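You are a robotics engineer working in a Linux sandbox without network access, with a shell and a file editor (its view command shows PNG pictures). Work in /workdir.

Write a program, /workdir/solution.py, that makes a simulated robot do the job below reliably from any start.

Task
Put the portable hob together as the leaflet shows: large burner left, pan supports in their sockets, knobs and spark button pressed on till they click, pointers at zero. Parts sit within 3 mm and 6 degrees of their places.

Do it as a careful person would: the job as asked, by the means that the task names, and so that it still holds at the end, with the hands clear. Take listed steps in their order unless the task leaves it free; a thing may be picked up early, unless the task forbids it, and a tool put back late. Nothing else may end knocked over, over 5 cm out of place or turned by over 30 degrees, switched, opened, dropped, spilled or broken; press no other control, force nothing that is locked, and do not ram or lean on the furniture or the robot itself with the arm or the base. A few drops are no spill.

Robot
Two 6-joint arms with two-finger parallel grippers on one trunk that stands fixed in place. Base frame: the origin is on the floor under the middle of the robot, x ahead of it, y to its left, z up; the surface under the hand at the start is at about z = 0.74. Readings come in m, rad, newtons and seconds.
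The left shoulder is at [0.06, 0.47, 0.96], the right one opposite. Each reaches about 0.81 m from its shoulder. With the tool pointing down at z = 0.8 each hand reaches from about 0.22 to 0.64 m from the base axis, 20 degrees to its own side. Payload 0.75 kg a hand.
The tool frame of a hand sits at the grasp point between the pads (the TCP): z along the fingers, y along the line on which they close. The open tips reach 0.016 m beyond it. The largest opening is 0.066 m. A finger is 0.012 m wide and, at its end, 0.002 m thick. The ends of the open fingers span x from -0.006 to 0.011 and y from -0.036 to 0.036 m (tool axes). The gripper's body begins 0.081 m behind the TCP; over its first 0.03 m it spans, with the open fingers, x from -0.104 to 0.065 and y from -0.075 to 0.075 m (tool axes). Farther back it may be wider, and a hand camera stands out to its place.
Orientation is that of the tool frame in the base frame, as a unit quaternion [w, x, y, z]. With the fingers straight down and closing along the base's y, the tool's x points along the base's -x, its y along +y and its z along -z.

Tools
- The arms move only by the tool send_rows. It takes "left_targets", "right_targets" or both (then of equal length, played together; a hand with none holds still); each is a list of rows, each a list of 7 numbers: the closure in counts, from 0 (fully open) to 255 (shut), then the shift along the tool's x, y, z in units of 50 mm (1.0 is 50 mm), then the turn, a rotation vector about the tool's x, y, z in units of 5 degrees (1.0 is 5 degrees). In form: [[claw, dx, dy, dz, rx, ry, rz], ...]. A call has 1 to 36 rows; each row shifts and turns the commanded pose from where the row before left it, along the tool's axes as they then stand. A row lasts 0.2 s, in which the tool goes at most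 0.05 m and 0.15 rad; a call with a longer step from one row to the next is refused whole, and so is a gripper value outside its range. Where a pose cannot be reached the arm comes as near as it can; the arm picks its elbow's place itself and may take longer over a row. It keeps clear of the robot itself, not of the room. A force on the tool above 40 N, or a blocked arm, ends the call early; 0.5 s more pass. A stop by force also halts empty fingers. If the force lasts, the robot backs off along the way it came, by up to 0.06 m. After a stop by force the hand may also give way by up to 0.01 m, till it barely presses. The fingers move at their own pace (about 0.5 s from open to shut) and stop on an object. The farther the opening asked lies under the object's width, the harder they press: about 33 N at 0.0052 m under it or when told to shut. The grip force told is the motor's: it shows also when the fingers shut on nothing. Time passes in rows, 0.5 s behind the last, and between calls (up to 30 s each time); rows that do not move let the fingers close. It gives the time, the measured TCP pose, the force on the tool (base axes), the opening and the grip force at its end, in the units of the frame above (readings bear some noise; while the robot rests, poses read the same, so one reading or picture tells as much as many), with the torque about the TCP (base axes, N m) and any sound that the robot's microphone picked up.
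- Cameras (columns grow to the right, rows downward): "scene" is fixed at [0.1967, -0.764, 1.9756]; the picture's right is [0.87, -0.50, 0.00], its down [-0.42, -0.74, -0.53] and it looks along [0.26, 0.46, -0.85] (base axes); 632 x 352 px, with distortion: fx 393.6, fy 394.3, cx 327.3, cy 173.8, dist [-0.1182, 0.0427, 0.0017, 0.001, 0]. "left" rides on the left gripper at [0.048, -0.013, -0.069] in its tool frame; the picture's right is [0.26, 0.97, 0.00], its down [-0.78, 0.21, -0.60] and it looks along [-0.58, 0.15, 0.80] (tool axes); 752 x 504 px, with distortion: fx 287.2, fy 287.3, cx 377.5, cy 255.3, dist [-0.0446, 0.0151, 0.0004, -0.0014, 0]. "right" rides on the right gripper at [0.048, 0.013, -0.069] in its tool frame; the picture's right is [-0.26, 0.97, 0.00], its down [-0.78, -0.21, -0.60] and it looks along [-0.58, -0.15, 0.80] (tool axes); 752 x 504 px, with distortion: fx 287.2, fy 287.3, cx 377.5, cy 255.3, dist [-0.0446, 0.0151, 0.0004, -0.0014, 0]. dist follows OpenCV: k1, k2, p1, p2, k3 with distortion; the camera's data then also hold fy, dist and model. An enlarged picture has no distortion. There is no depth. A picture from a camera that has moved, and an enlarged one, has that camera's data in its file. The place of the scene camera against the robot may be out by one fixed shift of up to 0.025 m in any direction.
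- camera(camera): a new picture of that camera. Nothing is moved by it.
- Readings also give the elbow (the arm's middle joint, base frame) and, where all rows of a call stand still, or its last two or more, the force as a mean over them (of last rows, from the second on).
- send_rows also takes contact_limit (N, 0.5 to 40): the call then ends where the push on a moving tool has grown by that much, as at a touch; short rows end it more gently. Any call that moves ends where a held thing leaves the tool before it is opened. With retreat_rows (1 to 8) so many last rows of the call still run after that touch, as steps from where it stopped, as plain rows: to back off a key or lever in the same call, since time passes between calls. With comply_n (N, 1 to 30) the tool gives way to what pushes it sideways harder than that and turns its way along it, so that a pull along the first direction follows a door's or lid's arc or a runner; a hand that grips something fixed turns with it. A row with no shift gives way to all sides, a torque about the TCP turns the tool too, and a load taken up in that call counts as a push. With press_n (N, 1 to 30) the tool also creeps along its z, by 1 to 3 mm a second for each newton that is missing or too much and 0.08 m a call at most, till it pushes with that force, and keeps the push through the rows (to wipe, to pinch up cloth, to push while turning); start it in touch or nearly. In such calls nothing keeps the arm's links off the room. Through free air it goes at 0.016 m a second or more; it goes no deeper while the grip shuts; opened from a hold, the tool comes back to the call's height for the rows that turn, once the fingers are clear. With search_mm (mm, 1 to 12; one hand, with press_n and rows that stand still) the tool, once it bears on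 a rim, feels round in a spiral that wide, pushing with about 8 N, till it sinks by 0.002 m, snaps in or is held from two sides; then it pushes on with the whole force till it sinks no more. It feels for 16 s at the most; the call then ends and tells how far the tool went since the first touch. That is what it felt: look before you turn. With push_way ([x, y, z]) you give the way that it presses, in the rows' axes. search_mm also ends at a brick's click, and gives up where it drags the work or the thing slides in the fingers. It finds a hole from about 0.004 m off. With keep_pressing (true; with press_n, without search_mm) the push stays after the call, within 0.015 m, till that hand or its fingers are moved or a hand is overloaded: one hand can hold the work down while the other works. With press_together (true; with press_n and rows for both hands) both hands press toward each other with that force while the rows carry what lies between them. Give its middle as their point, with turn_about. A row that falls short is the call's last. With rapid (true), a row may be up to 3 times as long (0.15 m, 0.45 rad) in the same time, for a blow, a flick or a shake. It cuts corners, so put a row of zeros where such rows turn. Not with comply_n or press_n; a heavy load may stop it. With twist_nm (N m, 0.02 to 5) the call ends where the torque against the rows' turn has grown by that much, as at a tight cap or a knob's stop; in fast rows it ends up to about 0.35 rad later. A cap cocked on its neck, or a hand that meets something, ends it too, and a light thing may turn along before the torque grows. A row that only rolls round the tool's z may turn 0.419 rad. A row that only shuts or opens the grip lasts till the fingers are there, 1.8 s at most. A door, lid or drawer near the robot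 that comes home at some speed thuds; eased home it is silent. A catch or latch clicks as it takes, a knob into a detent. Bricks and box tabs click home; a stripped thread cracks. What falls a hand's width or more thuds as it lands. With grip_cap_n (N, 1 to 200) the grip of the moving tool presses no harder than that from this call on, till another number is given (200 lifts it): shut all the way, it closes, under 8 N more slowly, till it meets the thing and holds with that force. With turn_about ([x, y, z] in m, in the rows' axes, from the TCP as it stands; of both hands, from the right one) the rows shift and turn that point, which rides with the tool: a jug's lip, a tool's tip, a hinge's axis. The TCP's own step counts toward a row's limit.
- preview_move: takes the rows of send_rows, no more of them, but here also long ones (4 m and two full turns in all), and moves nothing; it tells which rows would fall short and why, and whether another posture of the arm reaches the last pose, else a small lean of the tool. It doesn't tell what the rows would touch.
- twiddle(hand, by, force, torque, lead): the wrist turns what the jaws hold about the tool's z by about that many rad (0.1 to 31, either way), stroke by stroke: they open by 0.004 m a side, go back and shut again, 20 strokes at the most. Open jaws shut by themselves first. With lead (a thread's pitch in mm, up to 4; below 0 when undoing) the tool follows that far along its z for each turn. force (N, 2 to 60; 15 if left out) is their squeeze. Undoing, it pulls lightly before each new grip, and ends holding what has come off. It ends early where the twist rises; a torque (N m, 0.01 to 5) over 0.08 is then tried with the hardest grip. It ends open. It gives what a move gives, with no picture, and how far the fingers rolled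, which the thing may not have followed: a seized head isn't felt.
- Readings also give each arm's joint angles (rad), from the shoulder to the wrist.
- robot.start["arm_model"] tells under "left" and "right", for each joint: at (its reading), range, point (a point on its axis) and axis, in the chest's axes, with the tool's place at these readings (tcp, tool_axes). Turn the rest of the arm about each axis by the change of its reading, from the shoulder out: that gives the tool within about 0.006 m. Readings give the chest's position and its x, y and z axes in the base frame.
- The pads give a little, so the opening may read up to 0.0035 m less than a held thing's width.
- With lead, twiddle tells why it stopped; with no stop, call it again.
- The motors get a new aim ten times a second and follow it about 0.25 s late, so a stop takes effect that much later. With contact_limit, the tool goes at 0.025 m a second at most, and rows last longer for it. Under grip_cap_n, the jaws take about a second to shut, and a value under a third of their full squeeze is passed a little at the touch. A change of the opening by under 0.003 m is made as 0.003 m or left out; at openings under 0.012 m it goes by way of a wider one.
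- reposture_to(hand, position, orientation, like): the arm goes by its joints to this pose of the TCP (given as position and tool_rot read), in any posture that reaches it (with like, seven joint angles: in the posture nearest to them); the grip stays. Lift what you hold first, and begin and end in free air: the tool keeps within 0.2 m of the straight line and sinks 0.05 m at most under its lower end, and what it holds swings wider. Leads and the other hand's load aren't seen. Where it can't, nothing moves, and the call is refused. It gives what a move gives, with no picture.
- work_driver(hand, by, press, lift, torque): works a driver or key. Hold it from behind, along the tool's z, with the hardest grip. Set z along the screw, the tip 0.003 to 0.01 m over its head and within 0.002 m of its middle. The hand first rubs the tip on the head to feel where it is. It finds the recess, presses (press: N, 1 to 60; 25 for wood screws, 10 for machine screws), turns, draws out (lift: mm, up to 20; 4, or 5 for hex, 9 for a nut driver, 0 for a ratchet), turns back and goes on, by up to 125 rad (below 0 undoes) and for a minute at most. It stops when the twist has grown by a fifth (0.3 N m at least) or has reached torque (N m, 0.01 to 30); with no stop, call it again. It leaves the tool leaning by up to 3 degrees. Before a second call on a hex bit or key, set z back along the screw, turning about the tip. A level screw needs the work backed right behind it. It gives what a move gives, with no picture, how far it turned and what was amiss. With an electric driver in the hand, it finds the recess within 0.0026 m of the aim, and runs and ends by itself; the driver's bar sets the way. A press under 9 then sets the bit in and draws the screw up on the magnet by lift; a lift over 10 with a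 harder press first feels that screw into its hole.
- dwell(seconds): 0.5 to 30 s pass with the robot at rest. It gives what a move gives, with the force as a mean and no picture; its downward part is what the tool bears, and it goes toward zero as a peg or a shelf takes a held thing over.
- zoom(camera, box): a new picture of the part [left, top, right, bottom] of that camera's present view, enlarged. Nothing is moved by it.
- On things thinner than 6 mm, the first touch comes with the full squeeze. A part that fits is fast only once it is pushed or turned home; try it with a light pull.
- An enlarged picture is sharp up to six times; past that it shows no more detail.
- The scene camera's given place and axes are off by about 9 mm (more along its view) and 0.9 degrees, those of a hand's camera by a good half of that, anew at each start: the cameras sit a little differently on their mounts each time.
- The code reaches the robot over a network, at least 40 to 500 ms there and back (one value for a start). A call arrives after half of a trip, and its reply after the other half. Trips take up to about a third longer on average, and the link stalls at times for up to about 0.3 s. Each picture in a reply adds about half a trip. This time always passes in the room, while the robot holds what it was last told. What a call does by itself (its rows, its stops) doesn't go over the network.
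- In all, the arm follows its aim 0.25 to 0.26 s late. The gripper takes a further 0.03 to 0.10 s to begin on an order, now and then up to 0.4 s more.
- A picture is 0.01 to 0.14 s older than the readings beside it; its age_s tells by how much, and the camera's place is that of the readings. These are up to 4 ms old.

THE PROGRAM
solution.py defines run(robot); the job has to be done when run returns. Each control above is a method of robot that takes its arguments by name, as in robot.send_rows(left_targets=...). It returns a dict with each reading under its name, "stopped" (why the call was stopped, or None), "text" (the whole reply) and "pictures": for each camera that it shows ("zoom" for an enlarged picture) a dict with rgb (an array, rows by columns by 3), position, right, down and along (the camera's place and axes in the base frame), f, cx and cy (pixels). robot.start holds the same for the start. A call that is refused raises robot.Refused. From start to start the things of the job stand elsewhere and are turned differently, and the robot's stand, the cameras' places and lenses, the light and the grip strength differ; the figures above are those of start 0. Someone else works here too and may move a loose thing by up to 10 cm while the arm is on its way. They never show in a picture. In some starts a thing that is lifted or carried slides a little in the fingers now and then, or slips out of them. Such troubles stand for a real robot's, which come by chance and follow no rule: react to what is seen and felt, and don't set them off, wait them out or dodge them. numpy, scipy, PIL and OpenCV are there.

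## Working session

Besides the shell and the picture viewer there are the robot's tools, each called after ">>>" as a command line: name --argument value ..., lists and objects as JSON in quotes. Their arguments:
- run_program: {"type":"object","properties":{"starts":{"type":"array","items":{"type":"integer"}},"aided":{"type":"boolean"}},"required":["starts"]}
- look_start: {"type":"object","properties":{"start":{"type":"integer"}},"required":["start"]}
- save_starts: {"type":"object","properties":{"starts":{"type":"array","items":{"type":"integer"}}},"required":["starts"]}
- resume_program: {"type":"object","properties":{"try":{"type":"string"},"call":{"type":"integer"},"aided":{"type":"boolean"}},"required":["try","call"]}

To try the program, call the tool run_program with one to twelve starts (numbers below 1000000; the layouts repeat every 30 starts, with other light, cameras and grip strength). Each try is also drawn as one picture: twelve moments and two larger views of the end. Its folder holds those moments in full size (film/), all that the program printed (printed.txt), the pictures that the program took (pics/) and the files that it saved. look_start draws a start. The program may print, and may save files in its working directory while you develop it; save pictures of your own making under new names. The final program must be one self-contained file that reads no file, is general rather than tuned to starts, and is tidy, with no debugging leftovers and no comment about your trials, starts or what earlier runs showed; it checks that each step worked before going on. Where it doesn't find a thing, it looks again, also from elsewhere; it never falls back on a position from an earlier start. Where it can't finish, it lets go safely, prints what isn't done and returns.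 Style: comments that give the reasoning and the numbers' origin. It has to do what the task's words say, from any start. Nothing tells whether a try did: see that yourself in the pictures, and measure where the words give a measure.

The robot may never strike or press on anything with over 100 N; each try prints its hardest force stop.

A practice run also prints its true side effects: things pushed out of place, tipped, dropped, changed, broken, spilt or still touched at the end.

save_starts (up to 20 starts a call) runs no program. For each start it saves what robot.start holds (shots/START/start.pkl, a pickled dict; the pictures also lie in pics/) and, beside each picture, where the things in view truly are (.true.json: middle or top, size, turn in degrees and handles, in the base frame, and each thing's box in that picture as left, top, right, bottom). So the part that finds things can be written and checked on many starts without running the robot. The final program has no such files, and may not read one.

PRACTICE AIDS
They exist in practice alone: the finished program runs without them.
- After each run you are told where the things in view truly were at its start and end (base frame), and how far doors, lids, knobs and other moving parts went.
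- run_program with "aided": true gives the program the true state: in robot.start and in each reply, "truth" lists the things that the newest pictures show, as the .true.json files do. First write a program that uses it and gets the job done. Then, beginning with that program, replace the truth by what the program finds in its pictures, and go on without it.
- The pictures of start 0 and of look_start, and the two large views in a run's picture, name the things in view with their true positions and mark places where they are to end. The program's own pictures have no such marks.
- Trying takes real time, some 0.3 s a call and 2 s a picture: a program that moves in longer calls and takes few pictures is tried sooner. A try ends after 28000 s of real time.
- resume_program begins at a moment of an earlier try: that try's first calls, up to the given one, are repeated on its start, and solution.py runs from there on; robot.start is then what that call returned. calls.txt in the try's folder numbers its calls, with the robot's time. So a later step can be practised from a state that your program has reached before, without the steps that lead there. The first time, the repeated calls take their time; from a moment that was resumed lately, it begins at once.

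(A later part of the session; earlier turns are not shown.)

```bash
cd /workdir && cat src/a_geom.py src/f_room.py src/d_hand.py
```

```text
"""Puts the portable hob together in the leaflet's order: liners, heads, rings, caps, supports, knobs and button.

The arms' readings are some mm and degrees off, more than the seats allow. So each arm is first calibrated on
the hob's marks, and all fine moves are measured with the hand's camera, by laying outlines on the edges of a
picture: the part against the fingers when it is taken, and against the hob when it is put in. A part counts
as fitted once it is seen in its seat with the fingers off it. A part that has slipped or been moved is looked
for, and the step is begun anew.
"""
import copy
from functools import partial

import cv2
import numpy as np
from numpy.lib.stride_tricks import sliding_window_view
from scipy import ndimage
from scipy.optimize import least_squares
from scipy.spatial.transform import Rotation

DEG = np.pi / 180
UP = np.array([0.0, 0.0, 1.0])
FULL_OPENING = 66.0


# ---------------------------------------------------------------- geometry
# Lengths are in mm, angles in rad, poses are 4 x 4 matrices (or stacks of them).

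def shift(x, y=None, z=None):
    """A translation, given as one vector or as three numbers."""
    v = np.asarray(x, float) if y is None else np.stack(np.broadcast_arrays(x, y, z), -1)
    T = np.tile(np.eye(4), v.shape[:-1] + (1, 1))
    T[..., :3, 3] = v
    return T


def turn(axis, angle):
    """A rotation about the coordinate axis 0, 1 or 2."""
    i, j = (axis + 1) % 3, (axis + 2) % 3
    T = np.tile(np.eye(4), np.shape(angle) + (1, 1))
    T[..., i, i] = T[..., j, j] = np.cos(angle)
    T[..., j, i] = np.sin(angle)
    T[..., i, j] = -np.sin(angle)
    return T


def pose_of(x):
    """The pose with rotation vector x[:3] and translation x[3:]."""
    T = shift(x[..., 3:])
    T[..., :3, :3] = Rotation.from_rotvec(x[..., :3]).as_matrix()
    return T


def vector_of(T):
    """The inverse of pose_of."""
    return np.concatenate([Rotation.from_matrix(T[..., :3, :3]).as_rotvec(), T[..., :3, 3]], -1)


def inv(T):
    return np.linalg.inv(T)


def apply(T, X):
    return X @ np.swapaxes(T[..., :3, :3], -1, -2) + (T[..., None, :3, 3] if T.ndim > 2 else T[:3, 3])


def norm(v):
    return np.linalg.norm(v, axis=-1)


def unit(v):
    return v / np.maximum(norm(v), 1e-9)[..., None]


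def wrap(angle, period=2 * np.pi):
    return (angle + period / 2) % period - period / 2


def yaw_of(T):
    return np.arctan2(T[..., 1, 0], T[..., 0, 0])


def tilt_of(T):
    return np.arccos(np.clip(T[..., 2, 2], -1, 1))


def upright(T):
    """The same place and heading, without tilt."""
    return shift(T[..., :3, 3]) @ turn(2, yaw_of(T))


def settled(T):
    """A part's pose without its tilt, if that is no more than pictures feign (6 degrees)."""
    return upright(T) if tilt_of(T) < 0.1 else T


def leaning(azimuth, lean, roll=0.0):
    """Fingers down, leaning toward the azimuth. Roll 0 puts the camera on the side the hand comes from."""
    return turn(2, azimuth) @ turn(1, np.pi - lean) @ turn(2, roll)


def grid(*axes):
    return np.stack(np.meshgrid(*axes, indexing='ij'), -1).reshape(-1, len(axes))


def ring_points(radius, z, count):
    a = np.arange(count) * 2 * np.pi / count
    return np.c_[radius * np.cos(a), radius * np.sin(a), np.full(count, z)]


# ---------------------------------------------------------------- the room, and ways through it

def hand_points(opening):
    """Points on the hand's underside, in the grip frame: fingers, their rail, the camera, the block opposite."""
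    back = np.array([0, 3, 6, 10, 15, 21, 28, 36, 45, 55, 66, 78.0])[:, None]
    edges = [((4.95, 0), (0.37, 0.1)), ((-4.95, 0), (-0.36, 0.1)),          # corners of a fingertip, and how
             ((4.95, 2.1), (0.21, 0.44)), ((-4.95, 2.1), (-0.21, 0.44))]    # the finger widens from each
    finger = np.vstack([[x, y + opening / 2, 0] + back * [dx, dy, -1] for (x, y), (dx, dy) in edges])
    rail = grid([-30, 26], np.linspace(-75, 75, 11), [-95])
    camera = grid([38, 63], [-25, 0, 25], [-82, -105])
    block = grid([-67, -87, -106], [-22, 0, 22], [-106, -130])
    wrist = np.vstack([ring_points(40, z, 8) for z in (-170, -220)])
    return np.vstack([finger, finger * [1, -1, 1], rail, camera, block, wrist])


class Part:
    """One piece of the kit: its seat in the hob's frame, and its pose when it was last seen."""

    def __init__(self, name, kind, x, y, z, yaw=0.0):
        self.name, self.kind, self.seat = name, kind, shift(x, y, z) @ turn(2, yaw)
        self.pose, self.fitted, self.clicked = None, False, False
        self.lost_at = None         # where to look for it when its pose is not known

    def lose(self):
        if self.pose is not None:
            self.pose, self.lost_at = None, self.pose[:3, 3]


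def kit():
    """The parts in the leaflet's order. Of each pair, the one that may have to change hands comes first."""
    liner, support, knob = Liner(), Support(), Knob()
    return [Part('right drip liner', liner, 0, RIGHT, 0), Part('left drip liner', liner, 0, LEFT, 0),
            Part('small burner head', Head(22), 0, RIGHT, 0.5), Part('large burner head', Head(29), 0, LEFT, 0.5),
            Part('large flame ring', Ring(29, 19), 0, LEFT, 28), Part('small flame ring', Ring(22, 12), 0, RIGHT, 28),
            Part('large burner cap', Cap(29), 0, LEFT, 38.5), Part('small burner cap', Cap(22), 0, RIGHT, 38.5),
            Part('left pan support', support, 0, LEFT, 0, 45 * DEG),
            Part('right pan support', support, 0, RIGHT, 0, 45 * DEG),
            Part('right knob', knob, SPINDLE_X, RIGHT, 1.2), Part('spark button', Button(), SPINDLE_X, 0, 1.2),
            Part('left knob', knob, SPINDLE_X, LEFT, 1.2)]


class Room:
    """What is known to stand on the table."""

    FAR = 50.0      # clearances are not told apart beyond this

    def __init__(self):
        self.hob = None
        self.parts = kit()

    def others(self, part):
        return [other for other in self.parts if other is not part and other.pose is not None]

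    def blinds(self, part=None):
        """All parts but that one, as things that block the sight."""
        return [(other.pose, other.kind.hides) for other in self.others(part)]

    def before(self, view, part=None):
        """The view with all that may hide a part: the hob and the other parts."""
        return view.behind(self.blinds(part) + [(self.hob, hob_hides)])

    def move_hob(self, hob):
        """The hob stands loose; where it is shifted, all that is on it goes along."""
        for part in self.others(None):
            if over_hob(apply(inv(self.hob), part.pose[:3, 3])):
                part.pose = hob @ inv(self.hob) @ part.pose
        self.hob = hob

    def clearance(self, X, part=None):
        """How far each point is from everything but that part."""
        if self.hob is None:
            return np.minimum(X[..., 2] - HOB_TOP - 70, self.FAR)
        on_hob = apply(inv(self.hob), X)
        body = np.max(np.abs(on_hob - HOB_MIDDLE) - HOB_HALF, axis=-1)
        floor, back = BOARD, LEAFLET_X
        if part is not None and part.pose is not None:       # where a part lies, neither a board nor the leaflet is
            floor = np.clip(part.pose[2, 3], TABLE, BOARD)
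            back = max(back, (inv(self.hob) @ part.pose)[0, 3] + min(part.kind.radius, 30))
        leaflet = np.maximum(0.9 * (back + 0.45 * (X[..., 2] - TABLE) - on_hob[..., 0]),      # it leans back
                             np.abs(on_hob[..., 1] - LEAFLET_Y) - LEAFLET_HALF)
        gap = np.minimum.reduce([body, leaflet, X[..., 2] - floor]).clip(max=self.FAR)
        groups = [(other.pose, other.kind.columns) for other in self.others(part)] + [(self.hob, HOB_COLUMNS)]
        for T, columns in groups:
            radii = columns[:, 2]
            tops = apply(T, columns[:, [0, 1, 3]]) + np.outer(radii * np.sin(tilt_of(T)), UP)
            extent = (norm(tops[:, :2] - T[:2, 3]) + radii).max()
            near = (X[..., 2] < tops[:, 2].max() + gap) & (norm(X[..., :2] - T[:2, 3]) < extent + gap)
            aside = np.abs((X[near][:, :2] @ [1, 1j])[:, None] - tops[:, :2] @ [1, 1j]) - radii
            gap[near] = np.minimum(gap[near], np.maximum(aside, X[near][:, 2:] - tops[:, 2]).min(axis=1))
        return gap

    def costs(self, arm, grips, part):
        """The joint angles for grip poses at a part, and how awkward each is (infinite: not possible)."""
        q, ok = arm.solve(grips)
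        points = hand_points(part.kind.opening)
        margin = 1.5 + 0.05 * norm(points)            # the hand's turn is less certain than its place
        room = np.min(self.clearance(apply(grips[ok], points), part) / margin, axis=-1)
        cost = np.full(ok.shape, np.inf)
        strain = 0.15 / q[ok, 4] + 0.3 / (q[ok, 2] - 0.25) + 0.1 * q[ok, 3] ** 2
        cost[ok] = np.where(room > 0.1, 3 / np.abs(room) + 10 * (room < 1) + strain, np.inf)
        return q, cost

    def plan(self, arm, part, source, goal):
        """The best way for an arm to move a part: its cost, and the grip poses in the part's and the goal's frame."""
        kind = part.kind
        holds, effort = kind.grips()
        steps = kind.symmetry or 72
        turns = turn(2, np.arange(steps) * 2 * np.pi / steps)
        holds = turns @ holds[:, None]
        (q_from, cost_from), (q_to, cost_to) = (self.costs(arm, T @ holds, part) for T in (source, goal))
        total = effort[:, None, None] + cost_from[:, :, None] + cost_to[:, None]
        total += 0.1 * np.abs(q_from[:, :, None] - q_to[:, None]).max(axis=-1)
        grip, i, j = np.unravel_index(np.argmin(total), total.shape)
        return total[grip, i, j], holds[grip, i], holds[grip, j]

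    def stops(self, part):
        """Free places on the hob, in its frame, where a part can be put down and taken anew."""
        kind, rim = part.kind, ring_points(part.kind.radius, 5, 16)
        places = [shift(SPINDLE_X, y, 0) for y in (45, -45, 145, -145) if kind.radius < 30]      # beside the spindles
        rests = [rest for rest in kind.rests() if tilt_of(rest) < tilt_of(part.pose) + 0.7]      # it is not laid down
        stops = [T @ rest for T in places if self.clearance(apply(self.hob @ T, rim), part).min() > 4 for rest in rests]
        if isinstance(kind, (Liner, Head)):          # with a hole or a stem, it can stand on the other burner's boss
            twin, = (other for other in self.parts if type(other.kind) is type(kind) and other is not part)
            if twin.pose is None or norm((self.hob @ twin.seat - twin.pose)[:2, 3]) > 40:
                stops.append(twin.seat)
        return stops

    def path(self, arm, goal, load=None):
        """Joint angles up, across and down to the goal, no higher than clears the hand and its load."""
        points = hand_points(arm.opening)
        if load is not None:
            points = np.vstack([points, apply(arm.held, load.kind.hull())])
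        ends = np.array([arm.q, goal])
        lowest = apply(arm.grip_at(ends), points)[..., 2].min(axis=1)
        at_ends = self.clearance(apply(arm.grip_at(ends), points), load).min(axis=1)
        wanted = 22.0 if np.abs(goal - arm.q).max() > 0.2 else min(at_ends.min() - 2, 22.0)
        for level in lowest.min() + np.arange(0, 260, 10):
            raised = np.array([arm.raised(q, max(level - z, 0)) for q, z in zip(ends, lowest)])
            if self.clearance(apply(arm.grip_at(np.linspace(*raised, 30)), points), load).min() >= wanted:
                break
        return [q for q, z in zip(raised, lowest) if level > z] + [goal]

    def vantages(self, arm, target, distances, margin=30.0):
        """Joint angles from which the camera sees the target past the fingers, and its lines of sight from there."""
        azimuth, lean, roll, distance = grid(np.arange(-7, 8) * 0.25, np.arange(1, 8) * 0.12,
                                             np.arange(8) * np.pi / 4, distances).T
        grips = leaning(azimuth, lean, roll)
        cameras = grips @ arm.grip_to_camera
        rays = cameras[:, :3, :3] @ unit(np.array([0, -0.42, 1]))
        grips[:, :3, 3] = target - rays * distance[:, None] - cameras[:, :3, 3]
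        q, ok = arm.solve(grips)
        ok &= (rays[:, 2] < -0.7) & (np.abs(q[:, 3]) < 2) & (q[:, 4] > 0.3) & (q[:, 2] > 0.45)
        ok[ok] = self.clearance(apply(grips[ok], hand_points(FULL_OPENING))).min(axis=1) >= margin
        return q[ok], rays[ok]


# ---------------------------------------------------------------- the hand
# The grip frame has the tool's axes; its origin is midway between the very ends of the fingers.
# The fingers' shape was measured in the hand's own pictures, the rest is from the robot's description.

def claw_for(opening):
    return float(np.clip(255 * (1 - opening / FULL_OPENING), 0, 255))


def finger_outline(opening):
    """The edges near both fingertips that the hand's camera sees against the ground."""
    lines = []
    for side in (1, -1):
        front, back = np.array([4.95, side * opening / 2, 0]), np.array([-4.95, side * opening / 2, 0])
        outer = front + [0, side * 2.1, 0]
        chain = [(outer + 24 * np.array([0.203, side * 0.437, -1]), outer), (front, back),
                 (back, back + 30 * np.array([-0.358, side * 0.1, -1]))]
        lines += [line(a, b, side, 16, 0.12) for a, b in chain]
    return np.vstack(lines)


def finger_solids(opening, margin=1.2):
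    """Each finger as a wedge, with the block at its root."""
    solids = []
    for side in (1, -1):
        wedge = np.array([[0, 0, 1, 0], [0, -1, -0.1, 0], [0, 1, 0.437, 2.1], [-1, 0, 0.358, 4.95],
                          [1, 0, 0.37, 4.95], [1, 0.47, 0.41, 5.95]])
        root = np.array([[0, 0, 1, -50], [0, -1, -0.1, 0], [0, 1, 0, 45], [-1, 0, 0, 35], [1, 0, 0.2, 13]])
        for planes in (wedge, root):
            planes = np.vstack([planes, [0, 0, -1, 62.0]])          # cut off before the camera
            planes[:, 3] += planes[:, 1] * opening / 2 + margin * norm(planes[:, :3])
            solids.append(planes * [1, side, 1, 1])
    return solids


def in_sight(cameras, X):
    """Which points a camera sees well: from above, and beyond the open fingers or between them."""
    c = apply(inv(cameras), X)
    across, down = np.abs(c[..., 0] / c[..., 2]), c[..., 1] / c[..., 2]
    free = np.where(down < -0.36, (across < 1.1) & (down > -0.76), (across < 0.2) & (down < 0.6))
    return free & (c[..., 2] > 0) & (cameras[:, None, 2, 3] - X[:, 2] > 0.75 * norm(c))
```

```bash
cd /workdir && cat src/e_arm.py; cat xlie.py xdrop.py xall.py build.py
```

```text
# ---------------------------------------------------------------- the arms

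class Setback(Exception):
    """A step did not work out; the part is looked at afresh and tried again."""


class Arm:
    """One arm: its kinematics, the errors of its readings, and moves that allow for its friction.

    Joint angles q are the readings without the dummy third one, signed as on the right arm.
    """

    LIMITS = np.array([[-3.05, -1.81, 0.2, -3.05, 0.0, -3.05], [3.05, 1.22, 3.1, 3.05, 2.19, 3.05]])
    # From comparing commands with readings: how far a joint hangs below its command, per m of the hand's
    # lever; half the band in which friction holds it (the shoulder's grows with the lever); and its scatter.
    SAG = np.array([0, 34, 29, 41, 5, 0]) / 1000
    PLAY, PLAY_PER_LEVER = np.array([[1.1, 0, 8.2, 1.3, 3.3, 2.2], [0, 28, 0, 0, 0, 0]]) / 1000
    SCATTER = np.array([1.2, 3, 6, 4, 4, 4]) / 1000
    STIFFNESS = np.array([300, 290, 300, 90, 90, 90])   # N m per rad, from pressing on a firm top
    TIP = np.array([2.0, 0.0, 16.0])     # the fingers' ends in the tool frame, from the robot's description
    # Prior spread of the calibration: joint zeros, sag under gravity, shoulder's place, camera's mount.
    SPREAD = np.r_[[0.008, 0.02, 0.008, 0.05, 0.05, 0.07], [0.01, 0.015, 0.02, 0.02], [8, 8, 4], [0.012] * 3, [8] * 3]

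    def __init__(self, robot, side):
        self.robot, self.side = robot, side
        model = robot.start['arm_model'][side]
        points = 1000 * np.array(model['point'])
        self.shoulder = points[1] + [0, 0, 1000 * robot.start['chest position'][2]]
        self.signs = np.array([1, 1, 1, 1, 1, 1] if model['axis'][0][2] > 0 else [-1, 1, 1, -1, 1, -1])
        self.upper, self.fore = norm(points[3] - points[1]), norm(points[5] - points[3])
        self.hand = norm(1000 * np.array(model['tcp']) - points[5])
        rise = points[3] - points[1]
        outward = rise[:2] @ unit(points[5, :2] - points[1, :2])
        self.upright = np.arctan2(rise[2], outward) + model['at'][1]     # the upper arm's slope at q = 0
        self.sounds = ''
        self.read(robot.start)

        picture = robot.start['pictures'][side]
        camera = shift(1000 * np.array(picture['position']))
        camera[:3, :3] = Rotation.from_matrix(np.array([picture[k] for k in ('right', 'down', 'along')]).T).as_matrix()
        self.given_mount = inv(self.forward(self.q)) @ camera
        self.lens = picture['f'], np.array([picture['cx'], picture['cy']]), np.array(picture['rgb'].shape[1::-1])
        self.errors = np.zeros(len(self.SPREAD))
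        self.grip_to_camera = shift(-self.TIP) @ self.given_mount
        self.sightings, self.knows_fingertips = [], False

        self.held = None       # the pose in the grip frame of what it holds
        self.command, self.claw = self.q.copy(), 0.0
        self.drift = np.zeros(6)     # what the joints lately were off beyond sag and play

    def read(self, reply):
        self.q = self.signs * np.delete(reply[self.side + '_joint angles'], 2)
        self.opening = 1000 * reply[self.side + '_width']
        self.force = np.array(reply[self.side + '_ft_force'])
        self.sounds += str(reply.get('heard') or '')
        self.reply = reply

    # -- kinematics

    def links(self, q):
        """The frames at the elbow, the wrist and the tool."""
        q = np.moveaxis(q, -1, 0)
        elbow = shift(self.shoulder) @ turn(2, q[0]) @ turn(1, q[1] - self.upright) @ shift(self.upper, 0, 0)
        wrist = elbow @ turn(1, self.upright + q[2] - np.pi / 2) @ shift(self.fore, 0, 0) @ turn(0, q[3])
        tool = wrist @ turn(1, q[4]) @ turn(0, q[5]) @ shift(self.hand, 0, 0) @ turn(1, np.pi / 2)
        return elbow, wrist, tool

    def forward(self, q):
        return self.links(q)[2]

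    def inverse(self, tool):
        """Joint angles (elbow up, wrist bent down) for a tool pose, and by how many mm it is out of reach."""
        wrist = tool[..., :3, 3] - self.hand * tool[..., :3, 2] - self.shoulder
        waist = np.arctan2(wrist[..., 1], wrist[..., 0])
        rise = np.arctan2(wrist[..., 2], norm(wrist[..., :2]))
        a, b = self.upper, self.fore
        span = np.clip(norm(wrist), 150, a + b - 6)       # the last 6 mm would need a straight elbow
        shoulder = self.upright - rise - np.arccos((a * a + span ** 2 - b * b) / (2 * a * span))
        dip = np.arccos((b * b + span ** 2 - a * a) / (2 * b * span)) - rise
        M = turn(1, -dip) @ turn(2, -waist) @ tool @ turn(1, -np.pi / 2)
        q = [waist, shoulder, dip + np.pi / 2 - shoulder, np.arctan2(M[..., 1, 0], -M[..., 2, 0]),
             np.arccos(np.clip(M[..., 0, 0], -1, 1)), np.arctan2(M[..., 0, 1], M[..., 0, 2])]
        return np.stack(q, -1), np.abs(norm(wrist) - span)

    def levers(self, q):
        """The lever in m that a weight in the hand has about each joint."""
        elbow, wrist, tool = self.links(q)
        joints = [(elbow[..., :3, 1], self.shoulder), (elbow[..., :3, 1], elbow[..., :3, 3]),
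                  (wrist[..., :3, 0], wrist[..., :3, 3]), (wrist[..., :3, 1], wrist[..., :3, 3])]
        levers = [np.cross(tool[..., :3, 3] - place, axis)[..., 2] / 1000 for axis, place in joints]
        return np.insert(np.stack(levers, -1), [0, 4], 0, axis=-1)

    def bend(self, q, errors):
        """True minus read joint angles: a zero error, and a give that grows with the lever."""
        return errors[:6] + np.r_[0, errors[6:10], 0] * self.levers(q)

    def camera_at(self, q, errors=None):
        errors = self.errors if errors is None else errors
        return shift(errors[10:13]) @ self.forward(q + self.bend(q, errors)) @ self.given_mount @ pose_of(errors[13:])

    def grip_at(self, q):
        return self.camera_at(q) @ inv(self.grip_to_camera)

    @property
    def grip(self):
        return self.grip_at(self.q)

    def solve(self, grip):
        """The readings at which the grip frame truly has that pose, and whether the arm can go there."""
        mount = self.given_mount @ pose_of(self.errors[13:])
        true, short = self.inverse(shift(-self.errors[10:13]) @ grip @ self.grip_to_camera @ inv(mount))
        q = true - self.bend(true - self.errors[:6], self.errors)
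        q = true - self.bend(q, self.errors)
        # The wrist's two rolls line up at q[4] = 0 and would swing wildly near there.
        free = np.all((q > self.LIMITS[0] + 0.06) & (q < self.LIMITS[1] - 0.06), axis=-1) & (q[..., 4] > 0.14)
        return q, free & (q[..., 2] > 0.36) & (short < 0.5)

    def reach(self, grip, point=(0, 0, 0)):
        """The joint angles for a grip pose. If the arm is too short, the hand leans to get the point there."""
        low, high = self.LIMITS[0] + [0.03, 0.03, 0.12, 0.03, 0.1, 0.03], self.LIMITS[1] - 0.03

        def misses(q):
            miss = inv(grip) @ self.grip_at(q)
            return np.r_[apply(miss, np.array(point)) - point, 20 * vector_of(miss)[:3]]

        return least_squares(misses, np.clip(self.solve(grip)[0], low, high), bounds=(low, high), max_nfev=20).x

    def raised(self, q, height):
        """The joint angles with the tool that much higher, and drawn in if the arm is too short for that."""
        q = self.inverse(shift(0, 0, height) @ self.forward(q))[0] if height > 0 else q
        return np.clip(q, *self.LIMITS)

    # -- moves

    def send(self, commands, rest=2):
        """Command a list of joint angles, one row each. Returns why the arm was stopped, if it was."""
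        rows = []
        for command in commands:
            whole = vector_of(inv(self.forward(self.command)) @ self.forward(command))
            count = int(max(norm(whole[3:]) / 45, norm(whole[:3]) / 0.135)) + 1        # within a row's limits
            poses = self.forward(np.linspace(self.command, command, count + 1))
            steps = vector_of(inv(poses[:-1]) @ poses[1:])
            rows += [[self.claw, *step[3:] / 50, *step[:3] / (5 * DEG)] for step in steps]
            self.command = command
        rows = np.array(rows + [[self.claw, 0, 0, 0, 0, 0, 0]] * rest).tolist()
        for first in range(0, len(rows), 36):
            self.read(self.robot.send_rows(**{self.side + '_targets': rows[first:first + 36]}))
            stopped = self.reply['stopped']
            if stopped:
                self.restart()
                return stopped
        return None

    def command_for(self, q, way):
        """The command that brings the joints to q when they move that way (1, -1, or 0 to stay put)."""
        levers = self.levers(q)
        return q + way * (self.PLAY + self.PLAY_PER_LEVER * np.abs(levers)) - self.SAG * levers - self.drift

    def follow(self, path, pace=10.0, gain=0.6):
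        """Go through a list of joint angles at a pace of so many mm a row.

        Where the fingertips end up corrects the drift, by that gain (one number, or one for each of
        x, y and z). The drift changes from place to place, so a long way starts without it.
        """
        commands, start = [], self.q
        self.drift *= np.exp(-(norm(path[-1] - start) / 0.6) ** 2)
        for end in path:
            fine = self.forward(np.linspace(start, end, 9))
            steps = 8 * np.abs(vector_of(inv(fine[:-1]) @ fine[1:]))
            rows = np.r_[norm(steps[:, 3:]) / pace, norm(steps[:, :3]) / 0.11, np.abs(end - start) / 0.15].max()
            way = np.clip((end - start) / self.SCATTER, -1, 1)
            commands += list(self.command_for(np.linspace(start, end, int(rows) + 2), way))
            start = end
        stopped = self.send(commands)
        if stopped:
            raise Setback(stopped)
        here, wanted = self.grip[:3, 3], self.grip_at(path[-1])[:3, 3]
        self.drift += np.clip(self.q - self.aim(here + gain * (wanted - here)), -0.012, 0.012)

    def close_in(self, grip, way_out, within):
        """Bring the grip frame to a pose, within so many mm along each of its axes. Returns whether it got there.

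        Every correction comes from above: where the joints turn round to lift, they jump by their play.
        """
        def miss():
            return np.max(np.abs((inv(grip) @ self.grip)[:3, 3]) / within)

        for _ in range(5):
            above = (self.grip - grip)[2, 3]
            if miss() < 1:
                break
            if above > 3 and self.force[2] > 8:       # it bears on something; in free air friction feigns 4 N
                return False
            self.follow([self.reach(T) for T in [shift(8 * way_out) @ grip] * int(above < 3) + [grip]], pace=6)
        return miss() < 1.6

    def rates(self, q):
        """Where the fingertips are, and how they move with each joint (3 x 6)."""
        places = self.grip_at(q + 1e-4 * np.eye(7, 6, -1))[:, :3, 3]
        return places[0], (places[1:] - places[0]).T / 1e-4

    def aim(self, place):
        """The joint angles that bring the fingertips to a place, with the wrist as it stands."""
        q = self.q.copy()
        for _ in range(4):
            here, rates = self.rates(q)
            q[:3] += np.clip(np.linalg.solve(rates[:, :3], place - here), -0.15, 0.15)
            q[2] = max(q[2], 0.3)       # short of a straight elbow
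        return q

    def push(self, q, force):
        """Bear down from q with so many N: each soft joint is commanded beyond its place by its share of the load."""
        turns = self.rates(q)[1].T @ (-force * UP) / 1000 / self.STIFFNESS
        command = self.command_for(q, np.clip(turns / 0.01, -1, 1)) + turns
        return self.send(list(np.linspace(self.command, command, 4)[1:]), rest=3)

    def restart(self):
        """Make the commanded pose known: have the robot take the present pose as its aim."""
        self.command = self.command_for(self.q, 0)
        tool = self.forward(self.command)
        x, y, z, w = Rotation.from_matrix(tool[:3, :3]).as_quat()
        position, like = (tool[:3, 3] / 1000).tolist(), np.insert(self.signs * self.command, 2, 0).tolist()
        try:
            self.read(self.robot.reposture_to(hand=self.side, position=position, orientation=[w, x, y, z], like=like))
        except self.robot.Refused:
            self.command = self.q.copy()        # a stop leaves the aim about where the arm is

    def set_opening(self, opening, rows=4):
        self.claw = claw_for(opening)
        self.send([], rest=rows)

    # -- pictures

    def look(self, points=None):
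        """A picture that is free of distortion, enlarged as far as it still shows the points."""
        f, centre, size = self.lens
        camera = self.camera_at(self.q)
        low, high = np.zeros(2), size.astype(float)
        if points is not None:
            c = apply(inv(camera), points)
            pixels = np.clip(c[:, :2] / np.maximum(c[:, 2:], 1) * f + centre, 0, size)
            half = size / 2 * np.clip(np.max(np.ptp(pixels, axis=0) / size), 1 / 5, 1)
            middle = np.clip((pixels.min(axis=0) + pixels.max(axis=0)) / 2, half, size - half)
            low, high = middle - half, middle + half
        picture = self.robot.zoom(camera=self.side, box=[int(v) for v in (*low, *high)])['pictures']['zoom']
        return View(picture, camera, [(self.grip, partial(hidden_by, solid)) for solid in finger_solids(self.opening)])

    # -- calibration

    def note_hob(self, fit):
        """Keep a view of the hob for the calibration; the encoders' steps add 0.4 mm and 0.1 degrees of noise."""
        covariance = inv(fit.information + 1e-6 * np.eye(6)) + np.diag([0.0017] * 3 + [0.4] * 3) ** 2
        self.sightings.append((self.q.copy(), inv(fit.view.camera) @ fit.pose, inv(np.linalg.cholesky(covariance))))

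    def calibrate(self, hob, trust):
        """Fit the arm's errors and the hob's place (known to trust mm) to all views of the hob."""
        q, seen, weights = (np.array(column) for column in zip(*self.sightings))
        spread = np.r_[self.SPREAD, trust, trust, trust / 200]

        def placed(x):
            return hob @ shift(x[-3], x[-2], 0) @ turn(2, x[-1])

        def misses(y):
            x = y * spread
            miss = vector_of(inv(self.camera_at(q, x[:-3]) @ seen) @ placed(x))
            return np.r_[np.einsum('nij,nj->ni', weights, miss).ravel(), y]

        x = least_squares(misses, np.r_[self.errors, 0, 0, 0] / spread, loss='soft_l1', f_scale=3).x * spread
        self.errors = x[:-3]
        return placed(x)

    def find_fingertips(self):
        """Measure where the fingertips lie before the camera; wants a bright ground behind them."""
        guess = self.camera_at(self.q) @ inv(self.given_mount @ pose_of(self.errors[13:])) @ shift(self.TIP)
        outline = finger_outline(self.opening)
        view = self.look(apply(guess, np.vstack([outline[:, :3] + [dx, 0, 0] for dx in (-10, 10)])))
        view.blinds = []
        fit = Fit(view, lambda eye: outline, guess, [0.008] * 3 + [5] * 3)
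        if fit.support > 0.8:
            self.grip_to_camera, self.knows_fingertips = inv(fit.pose) @ view.camera, True

def lay(job,part,rng):
    """development only: puts a head down on its side somewhere"""
    room=job.room
    for k in range(60):
        X=np.r_[rng.uniform(-130,70),rng.uniform(-170,170),0]
        az=rng.uniform(0,6.28) if k>25 or rng.random()<.4 else rng.normal(0,.7)
        goal=shift(X)@turn(2,az-135*DEG)@part.kind.rests()[0]
        body=apply(room.hob@goal,np.vstack([ring_points(part.kind.radius,28,12),ring_points(9,2,6)]))
        if room.clearance(body+4*UP,part).min()<2: continue
        c,start,end,arm=min(((*room.plan(arm,part,part.pose,room.hob@goal),arm) for arm in job.arms),key=lambda w:w[0])
        if c>12: continue
        print('LAYING',part.name,X.round(),'az',round(az/DEG),'cost %.1f'%c,'lean %.0f'%(np.arccos(-start[2,2])/DEG))
        job.pick(arm,part,start); job.place(goal@end@inv(start)); job.release(); return True
def main(robot):
    rng=np.random.default_rng(START+SEED); st=instrument(robot)
    job=Job(robot); job.prepare()
    for part in job.room.parts[:4]:
        for k in range(2 if isinstance(part.kind,Head) else 1):
            if isinstance(part.kind,Head):
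                try: lay(job,part,rng)
                except Setback as e: print('LAY FAILED',e); job.recover()
                if part.pose is not None: part.pose=shift(*rng.normal(0,30,2),0)@part.pose; part.lose()
            try: job.install(part); print('INSTALLED',part.name)
            except Setback as e: print('SKIPPED',part.name,e); break
    job.finish()
SEED=0
def run(robot): dev(main,robot)

class Skip(Exception): pass
TRUE={'right drip liner':'drip liner','left drip liner':'drip liner','left pan support':'pan support','right pan support':'pan support','left knob':'hob knob','right knob':'hob knob'}
def inject(robot,st,rng):
    """development only: opens the fingers at a chosen moment of a carry"""
    send=robot.send_rows; st['fuse']=None
    def send_rows(**kw):
        job=st.get('job'); (key,rows),=kw.items()
        if job and job.load is not None and st['fuse'] is not None and job.arm.opening<job.load.kind.width+2 and st.get('carry'):
            if st['fuse']<len(rows):
                k=st['fuse']; st['fuse']=None; c=claw_for(min(job.load.kind.width+6,66))
                send(**{key:rows[:k]+[[c]+r[1:] for r in rows[k:k+2]]+[[c,0,0,0,0,0,0]]*2})
                rep=send(**{key:[[255,0,0,0,0,0,0]]*3}); rep['stopped']='INJECTED drop'; st['dropped']=job.load; return rep
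            st['fuse']-=len(rows)
        return send(**kw)
    robot.send_rows=send_rows
    lift,held,rel=Job.lift,Job.see_held,Job.release
    def lift2(j,h): st['carry']=True; lift(j,h)
    def held2(j,g):
        st['carry']=False
        return held(j,g)
    def rel2(j): st['carry']=False; rel(j)
    Job.lift,Job.see_held,Job.release=lift2,held2,rel2
def truth_near(robot,part,place):
    tr=[l for l in robot.log if l[1]=='zoom'][-1][3].get('truth') or []
    c=[t for t in tr if t['name']==TRUE.get(part.name,part.name)]
    done=[p.pose[:3,3] for p in part.room.others(part) if p.kind is part.kind]
    c=[t for t in c if all(norm(np.array(t['centre'][:2])*1e3-d[:2])>12 for d in done)]
    return min(c,key=lambda t:norm(np.array(t['centre'])*1e3-place)) if c else None
def main(robot):
    rng=np.random.default_rng(START+SEED); st=instrument(robot)
    if START>=30: return run_job(robot)
    inject(robot,st,rng)
    job=Job(robot); job.prepare(); skipped=set(); stock,find=Job.take_stock,Job.find
    def arm_fuse(part):
        st['fuse']=int(rng.integers(3,22))+(22 if part.name=='small burner head' and rng.random()<.5 else 0)
    def stock2(j,view):
        part=st.get('dropped')
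        if part is not None and part.lost_at is not None:
            near=part.lost_at; part.room=j.room; t=truth_near(robot,part,near); del part.room
            if t:
                del st['dropped']; c=np.array(t['centre'])*1e3; st['drops']+=1
                print('DROPPED',part.name,'at',near.round(),'->',c.round(),'tilt',t['tilt'],'hob',apply(inv(j.room.hob),c).round(),'n',robot.n)
                note(robot,kind='drop',name=part.name,at=near,truth=t,views=[robot.n],hob=j.room.hob,others=[(p.name,p.pose) for p in j.room.others(part)])
                if t['tilt']>MAXTILT: raise Skip()
                if t['tilt']<5 and st['drops']<DROPS: arm_fuse(part)
        st['looks']+=1
        if st['looks']>14 or robot.n>950: raise Skip()
        stock(j,view)
    def find2(j,part):
        st['left']-=1
        if st['left']<0: raise Skip()
        st['looks']=0; return find(j,part)
    Job.take_stock,Job.find=stock2,find2
    for part in job.room.parts[:LAST]:
        if robot.n>900: break
        st['left']=4; st['looks']=0; st['drops']=0; st.pop('dropped',None)
        if part.name.split()[0] in skipped and isinstance(part.kind,(Ring,Cap)): print('LEFT OUT',part.name); continue
        if not(isinstance(part.kind,Liner) and (START+job.room.parts.index(part))%2): arm_fuse(part)
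        try: job.install(part); print('INSTALLED',part.name)
        except (Skip,Setback) as e:
            print('SKIPPED',part.name,repr(e)); part.pose=None
            if isinstance(part.kind,(Head,Ring)): skipped.add(part.name.split()[0])
        st['fuse']=None
    job.finish()
SEED,MAXTILT,LAST,DROPS=100,100,13,1
def run(robot): dev(main,robot)
def main(robot):
    instrument(robot); run_job(robot)
def run(robot): dev(main,robot)
import sys,glob
lib=''.join(open(f).read() for f in sorted(glob.glob('/workdir/src/*.py')))
open('/workdir/lib.py','w').write(lib)
if len(sys.argv)>1:
    open('/workdir/solution.py','w').write(lib if sys.argv[1]=='final' else lib.replace('def run(robot)','def run_job(robot)')+open('/workdir/harness.py').read()+open(sys.argv[1]).read())
```

```bash
cd /workdir && cat src/b_view.py src/c_hob.py
```

```text
# ---------------------------------------------------------------- outlines and pictures
# An outline is an array with one row per edge point: place (3), tangent (3), contrast (1).
# Contrast +1: as the camera sees it, the picture is darker to the left of the tangent (inside a
# loop that runs anticlockwise); -1: lighter there; 0: either.

def circle(radius, z, contrast=0, count=48, centre=(0, 0)):
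    X = ring_points(radius, z, count)
    return np.c_[X + [*centre, 0], np.cross(UP, X) / radius, np.full(count, contrast)]


def line(a, b, contrast=0, count=4, inset=0.2):
    a, b = np.array(a, float), np.array(b, float)
    s = np.linspace(inset, 1 - inset, count)[:, None]
    return np.c_[a + s * (b - a), np.tile(unit(b - a), (count, 1)), np.full(count, contrast)]


def polygon(corners, z, contrast, count=4):
    ends = [[x, y, z] for x, y in corners]
    return np.vstack([line(a, b, contrast, count) for a, b in zip(ends, ends[1:] + ends[:1])])


def facing(rim, eye, taper=0.0):
    """Which points of a level circle on a cylinder or a cone are on the side that faces the eye."""
    return np.sum((np.cross(rim[:, 3:6], UP) + taper * UP) * (eye - rim[:, :3]), axis=1) > 0


def drum(radius, bottom, top, eye, contrast=0, count=48, centre=(0, 0)):
    """The silhouette of an upright cylinder: the near half of its foot, the far half of its top."""
    rim = circle(radius, top, contrast, count, centre)
    rim[facing(rim, eye), 2] = bottom
    return rim


def turned(profile, eye):
    """The silhouette, from any side, of a convex body with that profile of (radius, z) from the bottom up."""
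    rims = [circle(radius, z) for radius, z in profile]
    steps = np.diff(profile, axis=0)
    tapers = np.r_[-1e3, -steps[:, 0] / steps[:, 1], 1e3]           # the flat ends count as steep cones
    edges = [rim[facing(rim, eye, below) != facing(rim, eye, above)]
             for rim, below, above in zip(rims, tapers, tapers[1:])]
    for low, high, taper in zip(rims, rims[1:], tapers[1:]):
        front = facing(low, eye, taper)
        edges += [line(low[k, :3], high[k, :3], 0, 5, 0.1) for k in np.flatnonzero(front != np.roll(front, 1))]
    return np.vstack(edges)


def moved(T, outline):
    return np.c_[apply(T, outline[:, :3]), outline[:, 3:6] @ T[:3, :3].T, outline[:, 6]]


def prism(radius, bottom, top):
    """A cylinder as a convex solid: rows (n, d) with n . x <= d inside."""
    sides = np.c_[ring_points(1, 0, 16), np.full(16, radius)]
    return np.vstack([sides, [0, 0, 1, top], [0, 0, -1, -bottom]])


def box(low, high):
    """A box between two corners as a convex solid."""
    return np.c_[np.vstack([np.eye(3), -np.eye(3)]), np.r_[high, np.negative(low)]]


def hidden_by(solid, eye, X):
    """Which points the convex solid hides from the eye."""
    rate = (X - eye) @ solid[:, :3].T
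    meet = (solid[:, 3] - solid[:, :3] @ eye) / np.where(np.abs(rate) < 1e-9, 1e-9, rate)
    enter = np.where(rate <= -1e-9, meet, 0).max(-1)
    leave = np.where(rate > -1e-9, meet, 1).min(-1)
    return np.maximum(enter, 0) < np.minimum(leave, 1)


def slope_of(rgb, blur):
    """The gradient of the colour that changes most, scaled to length 1 at clear edges and 0 in the grain."""
    smooth = cv2.GaussianBlur(rgb, (0, 0), blur)
    g = np.stack([cv2.Sobel(smooth, cv2.CV_32F, 1, 0), cv2.Sobel(smooth, cv2.CV_32F, 0, 1)], -1)
    best = np.argmax(np.sum(g * g, axis=-1), axis=-1)
    step = np.take_along_axis(g, best[..., None, None], axis=2)[:, :, 0] * (blur * 2.5 / 8)    # in grey levels
    return np.float32(step / (norm(step) + 15)[..., None])


class View:
    """An undistorted picture, the pose of its camera and the things that block its sight."""

    def __init__(self, picture, camera, blinds=()):
        self.rgb = picture['rgb'].astype(np.float32)
        self.f = picture['f']
        self.centre = np.array([picture['cx'], picture['cy']]) - 0.5   # pixel 0 has its middle at 0.5
        self.camera, self.eye = camera, camera[:3, 3]
        self.blinds = list(blinds)                                     # pairs of a pose and hides(eye, points)
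        self.slopes = {}

    def behind(self, blinds):
        """The same view with more things in the way."""
        view = copy.copy(self)
        view.blinds = self.blinds + blinds
        return view

    def project(self, X):
        c = (X - self.eye) @ self.camera[:3, :3]
        return c[..., :2] / np.maximum(c[..., 2:], 1e-3) * self.f + self.centre

    def rays(self, pixels):
        return np.c_[(pixels - self.centre) / self.f, np.ones(len(pixels))] @ self.camera[:3, :3].T

    def on_level(self, pixels, z):
        rays = self.rays(pixels)
        return self.eye + rays * ((z - self.eye[2]) / np.minimum(rays[:, 2:], -1e-3))

    def scale(self, X):
        """Pixels per mm at a place."""
        return self.f / max((X - self.eye) @ self.camera[:3, 2], 1.0)

    def sees(self, X):
        u = self.project(X)
        seen = np.all((u > 3) & (u < np.array(self.rgb.shape[1::-1]) - 4), axis=-1)
        for T, hides in self.blinds:
            back = inv(T)
            seen &= ~hides(apply(back, self.eye), apply(back, X))
        return seen

    def sample(self, pixels, image=None):
        image = self.rgb if image is None else image
        flat = np.clip(pixels, -9, 9999).reshape(-1, pixels.shape[-2], 2).astype(np.float32)
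        found = cv2.remap(image, flat, None, cv2.INTER_LINEAR, borderMode=cv2.BORDER_REPLICATE)
        return found.reshape(pixels.shape[:-1] + image.shape[2:])

    def colours(self, X):
        """The colours at those of the points that are in sight."""
        X = X[self.sees(X)]
        return self.sample(self.project(X)) if len(X) else np.zeros((0, 3))

    def normals(self, outline):
        """Where an outline lies in the picture, and the direction to the right of each tangent."""
        u = self.project(outline[:, :3])
        t = unit(self.project(outline[:, :3] + 0.01 * outline[:, 3:6]) - u)
        return u, np.c_[-t[:, 1], t[:, 0]]

    def reduced(self, factor):
        """The same view, blurred and shrunk by a factor below 1."""
        if factor >= 1:
            return self
        rgb = cv2.GaussianBlur(self.rgb, (0, 0), 1 / factor)
        rgb = cv2.warpAffine(rgb, np.diag([factor, factor, 0])[:2], tuple(int(n * factor) for n in rgb.shape[1::-1]))
        cx, cy = self.centre * factor + 0.5
        return View({'rgb': rgb, 'f': self.f * factor, 'cx': cx, 'cy': cy}, self.camera, self.blinds)

    def toward(self, place, cell, half):
        """A square picture from the same eye, aimed straight at a place, where a pixel is cell mm wide."""
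        ray = unit(place - self.eye)
        right = unit(np.cross(self.camera[:3, 1], ray))
        camera = shift(self.eye)
        camera[:3, :3] = np.c_[right, np.cross(ray, right), ray]
        steps = cell * np.arange(-half, half + 1)
        plane = (place + grid(steps, steps) @ camera[:3, [1, 0]].T).reshape(len(steps), len(steps), 3)
        smooth = self.reduced(2 / cell / self.scale(place))
        rgb = smooth.sample(smooth.project(plane))
        return View({'rgb': rgb, 'f': norm(place - self.eye) / cell, 'cx': half + 0.5, 'cy': half + 0.5}, camera)

    def slope(self, blur):
        blur = max(round(blur * 2) / 2, 1.0)
        if blur not in self.slopes:
            self.slopes[blur] = slope_of(self.rgb, blur)
        return self.slopes[blur]

    def match(self, outline, motions, blur):
        """How well the outline lies on edges of the picture (0 to 1) after each of the motions."""
        _, normal = self.normals(outline)
        g = self.sample(self.project(apply(motions, outline[:, :3])), self.slope(blur))
        along = np.sum(g * normal, axis=-1)
        across = np.abs(g[..., 0] * normal[:, 1] - g[..., 1] * normal[:, 0])
        return np.mean(np.where(outline[:, 6] == 0, np.abs(along), along * outline[:, 6]) - across, axis=1)

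    def edges(self, outline, reach):
        """The strongest edge within reach (pixels) across each point: pixel, normal, and whether it is clear."""
        u, normal = self.normals(outline)
        steps = np.arange(-np.ceil(reach) - 3, np.ceil(reach) + 3.1, 0.5)
        along = np.c_[normal[:, 1], -normal[:, 0]]
        path = u[:, None] + normal[:, None] * steps[:, None]
        profile = sum(self.sample(path + k * along[:, None]) for k in (-1, 0, 1)) / 3
        g = ndimage.gaussian_filter1d(profile, 1.8, axis=1, order=1, mode='nearest') * 2
        contrast = outline[:, 6:]
        g = np.where(contrast == 0, np.sqrt(np.mean(g * g, axis=2)), g.mean(axis=2) * contrast)
        peak = (g[:, 6:-6] >= g[:, 5:-7]) & (g[:, 6:-6] >= g[:, 7:-5])
        k = 6 + np.argmax(g[:, 6:-6] * peak / (1 + (steps[6:-6] / reach) ** 2), axis=1)
        before, top, after = (g[np.arange(len(u)), k + d] for d in (-1, 0, 1))
        offset = steps[k] + 0.25 * (before - after) / np.minimum(before - 2 * top + after, -1e-6)
        clear = (top > 1.5) & (top >= before) & (top >= after)
        return u + normal * offset[:, None], normal, clear


class Fit:
    """The pose of a model that lays its outline on the edges of a picture.

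    model(eye) gives the outline in the model's frame. The start pose is trusted as far as sigma says
    (three turns and three shifts in the axes of the frame `about`, by default the model's own), and
    up to twice as far is searched. `support` is the share of the outline in sight that lies on edges.
    """

    EDGE_NOISE = 0.6   # pixels; neighbouring points share their errors, so more than their scatter

    def __init__(self, view, model, start, sigma, about=None, search=True):
        self.view, self.model = view, model
        self.frame = first = start if about is None else about
        self.in_frame = inv(first) @ start
        self.support, self.count, self.information = 0.0, 0, np.zeros((6, 6))
        if search:
            self._search(2 * np.array(sigma, float))
        for reach in (5, 3, 2, 2):
            self._refine(first, np.array(sigma, float), reach)

    @property
    def pose(self):
        return self.frame @ self.in_frame

    def outline(self):
        outline = moved(self.pose, self.model(apply(inv(self.pose), self.view.eye)))
        return outline[self.view.sees(outline[:, :3])]

    def _rates(self, own, normal):
        """How far points of the frame move across their edges, in pixels, with each turn and shift."""
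        to_camera = inv(self.view.camera) @ self.frame
        c = apply(to_camera, own)
        push = np.c_[normal, -np.sum(normal * c[:, :2], axis=1) / c[:, 2]] * (self.view.f / c[:, 2:])
        push = push @ to_camera[:3, :3]
        return np.c_[np.cross(own, push), push]

    def _search(self, span):
        """Coarse to fine: each round tries a grid of up to 2500 poses, evenly spaced in the picture."""
        for _ in range(6):
            outline = self.outline()
            outline = outline[::1 + len(outline) // 160]
            if len(outline) < 12:
                return
            rates = self._rates(apply(inv(self.frame), outline[:, :3]), self.view.normals(outline)[1])
            pixels = span * np.sqrt(np.mean(rates ** 2, axis=0))
            step = 1.5
            while np.prod(2 * np.round(pixels / step) + 1) > 2500:
                step *= 1.1
            counts = np.round(pixels / step).astype(int)
            frames = self.frame @ pose_of(grid(*[np.arange(-n, n + 1) * s / max(n, 1) for s, n in zip(span, counts)]))
            self.frame = frames[np.argmax(self.view.match(outline, frames @ inv(self.frame), 0.7 * step))]
            if step < 2:
                return
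            span = span * np.minimum(1, 1.2 * step / np.maximum(pixels, 1e-9))

    def _refine(self, first, sigma, reach):
        view, outline = self.view, self.outline()
        if len(outline) < 12:
            self.support, self.count = 0.0, 0
            return
        pixel, normal, clear = view.edges(outline, reach)
        own = apply(inv(self.frame), outline[:, :3])
        for _ in range(3):
            miss = np.sum((view.project(apply(self.frame, own)) - pixel) * normal, axis=1)
            J = self._rates(own, normal)
            weight = clear / (1 + (miss / (0.4 * reach)) ** 2) ** 2 / self.EDGE_NOISE ** 2
            self.information = J.T @ (J * weight[:, None])
            gradient = J.T @ (weight * miss) + vector_of(inv(first) @ self.frame) / sigma ** 2
            self.frame = self.frame @ pose_of(-np.linalg.solve(self.information + np.diag(sigma ** -2), gradient))
        self.count = int(np.sum(clear & (np.abs(miss) < 1.0)))
        self.support = self.count / len(outline)


# ---------------------------------------------------------------- the hob
# Its frame lies on its top, midway between the burners, x to the back and y to the left.
# All sizes of the hob and its parts were measured in enlarged pictures.

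TABLE = 740.0            # height of the work surface, from the robot's description
BOARD = TABLE + 8        # the boards that the parts lie on
HOB_TOP = TABLE + 57
LEFT, RIGHT = 90.0, -90.0          # y of the burners and of their knobs
SOCKET = 48.1                      # the sockets lie this far from a burner in x and in y
SPINDLE_X = -120.0
SOCKETS = [(x, y + dy) for y in (LEFT, RIGHT) for x in (SOCKET, -SOCKET) for dy in (SOCKET, -SOCKET)]
HOB_MIDDLE, HOB_HALF = np.array([-23, 0, -30]), np.array([129, 185, 30])           # its body
HOB_COLUMNS = np.array([(0, y, 19, 16) for y in (LEFT, RIGHT)] + [(x, y, 7, 6.5) for x, y in SOCKETS]
                       + [(SPINDLE_X, y, 3, 12) for y in (LEFT, 0, RIGHT)])         # x, y, radius, height
LEAFLET_X, LEAFLET_Y, LEAFLET_HALF = 135.0, -35.0, 295.0     # room for the leaflet: front, middle, half width
DARK_SPOTS = np.array(SOCKETS + [(-89.7, y) for y in (LEFT, RIGHT)])             # sockets and printed zeros
RED_SPOTS = np.array([(x, y + dy) for y in (LEFT, RIGHT) for x, dy in ((-117.2, 27.15), (-143, 0))])


def on_table(hob):
    """The hob's pose with the height and the level that the table gives it."""
    return shift(hob[0, 3], hob[1, 3], HOB_TOP) @ turn(2, yaw_of(hob))


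def over_hob(X):
    """Which points, given in the hob's frame, lie over its top."""
    return np.all(np.abs(X - HOB_MIDDLE)[..., :2] < HOB_HALF[:2], axis=-1)


def hob_hides(eye, X):
    """Which points the hob's body and the burners' bosses hide from the eye."""
    body = box(HOB_MIDDLE - HOB_HALF, HOB_MIDDLE + HOB_HALF - 5 * UP)
    bosses = [hidden_by(prism(21, 0, 17), eye - [0, y, 0], X - [0, y, 0]) for y in (LEFT, RIGHT)]
    return np.any([hidden_by(body, eye, X), *bosses], axis=0)


def hob_marks():
    """The printed zero and the two red flames round each spindle."""
    a = np.arange(20) * np.pi / 10
    rounded = np.c_[np.cos(a), np.sin(a)]
    rounded = np.sign(rounded) * np.abs(rounded) ** (2 / 2.6) * [6.25, 4.13]     # a superellipse
    marks = []
    for y in (LEFT, RIGHT):
        marks.append(polygon(rounded + [-89.7, y + 0.4], 0, 1, 1))
        for dy, tip, widest, end, half in ((27.15, -107.9, -119.9, -123.7, 4.4), (0.05, -137.2, -144.4, -147.1, 2.23)):
            flame = np.array([(tip, 0), (widest, half), (end, 0), (widest, -half)])
            marks.append(polygon(flame + [0, y + dy], 0, 1))
    return np.vstack(marks)


HOB_MARKS = hob_marks()


def hob_outline(eye):
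    bosses = [circle(r, 15.8, contrast, 32, (0, y)) for y in (LEFT, RIGHT) for r, contrast in ((17.5, 0), (11.9, 1))]
    return np.vstack([HOB_MARKS] + bosses + [drum(6.95, 0, 6.45, eye, 1, 32, centre) for centre in SOCKETS])


def spots_on_white(view):
    """The pixels of small dark and of small red spots on a white ground."""
    grey = view.rgb.mean(axis=2)
    ground = cv2.morphologyEx(cv2.GaussianBlur(grey, (0, 0), 1), cv2.MORPH_CLOSE, np.ones((61, 61)))
    red, green = view.rgb[..., 0], view.rgb[..., 1]
    is_red = (red - green > 0.25 * ground) & (red > 1.5 * green)
    kinds = []
    for mask in ((grey < 0.55 * ground) & ~is_red, is_red):
        _, _, stats, middles = cv2.connectedComponentsWithStats(ndimage.binary_fill_holes(mask).astype(np.uint8))
        spots = []
        for (_, _, width, height, area), middle in zip(stats[1:], middles[1:]):
            if 10 <= area <= 4000 and area > 0.3 * width * height:
                round_it = middle + ring_points(0.5 * max(width, height) + 4, 0, 16)[:, :2]
                colour = np.median(view.sample(round_it), axis=0)
                if colour.min() > max(0.75 * colour.max(), 70):
                    spots.append(middle)
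        kinds.append(np.array(spots).reshape(-1, 2))
    return kinds


def find_hob(view):
    """The hob's pose from its pattern of spots, wherever it stands and with a camera some degrees off."""
    dark, red = spots_on_white(view)
    pixels = np.vstack([dark, red])
    if len(pixels) < 6:
        return None
    seen = view.on_level(pixels, HOB_TOP)[:, :2] @ [1, 1j]
    model = np.vstack([DARK_SPOTS, RED_SPOTS]) @ [1, 1j]
    other_kind = (np.arange(len(model)) < len(DARK_SPOTS))[:, None] != (np.arange(len(seen)) < len(dark))
    # Two pairs of spots fix a turn, a shift and a scale; the other spots vote.
    m, s = np.nonzero(~other_kind)
    i, j = np.triu_indices(len(m), 1)
    apart = np.abs(model[m[j]] - model[m[i]]) > 80
    i, j = i[apart], j[apart]
    factor = (seen[s[j]] - seen[s[i]]) / (model[m[j]] - model[m[i]])
    likely = (np.abs(np.abs(factor) - 1) < 0.25) & (factor.real > 0)       # the knobs face the robot
    if not likely.any():
        return None
    factor, origin = factor[likely], (seen[s[i]] - factor * model[m[i]])[likely]
    misses = np.abs((origin[:, None] + factor[:, None] * model)[..., None] - seen) + 1e3 * other_kind
    best = np.argmax(np.maximum(0, 1 - (misses.min(axis=2) / 14) ** 2).sum(axis=1))
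    hit = misses[best].min(axis=1) < 14
    if hit.sum() < 6:
        return None
    spots = np.c_[model.real, model.imag, 3.0 * (np.arange(len(model)) < len(SOCKETS))][hit]
    pixels = pixels[misses[best].argmin(axis=1)][hit]
    start = shift(origin[best].real, origin[best].imag, HOB_TOP) @ turn(2, np.angle(factor[best]))
    sigma = np.array([0.1, 0.1, 0.3, 50, 50, 30])

    def errors(x):
        return np.r_[(view.project(apply(start @ pose_of(x), spots)) - pixels).ravel(), x / sigma]

    rough = start @ pose_of(least_squares(errors, np.zeros(6), loss='soft_l1', x_scale=sigma).x)
    fit = Fit(view, hob_outline, rough, sigma, search=False)
    return fit if fit.support > 0.5 and fit.count > 80 else None
```

```bash
cd /workdir && for d in runs/0*; do r=$(basename $d); grep -h "left the tool\|slipped out\|shifted too far" $d/printed.txt 2>/dev/null | grep -v "^ *[0-9]* " | cut -c1-70 | sed "s/^/$r /"; done | head -60; echo; grep -h "DROPPED" runs/0*/printed.txt | cut -c1-140 | sort -k2,4 | head -100
```

```text
028_start115 large burner head: stopped in row 5 (left hand): the held thing left t
028_start119 small burner head: stopped in row 7 (right hand): the held thing left 
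028_start119 right pan support: stopped in row 5 (right hand): the held thing left 
028_start123 large flame ring: stopped in row 7 (right hand): the held thing left t
```

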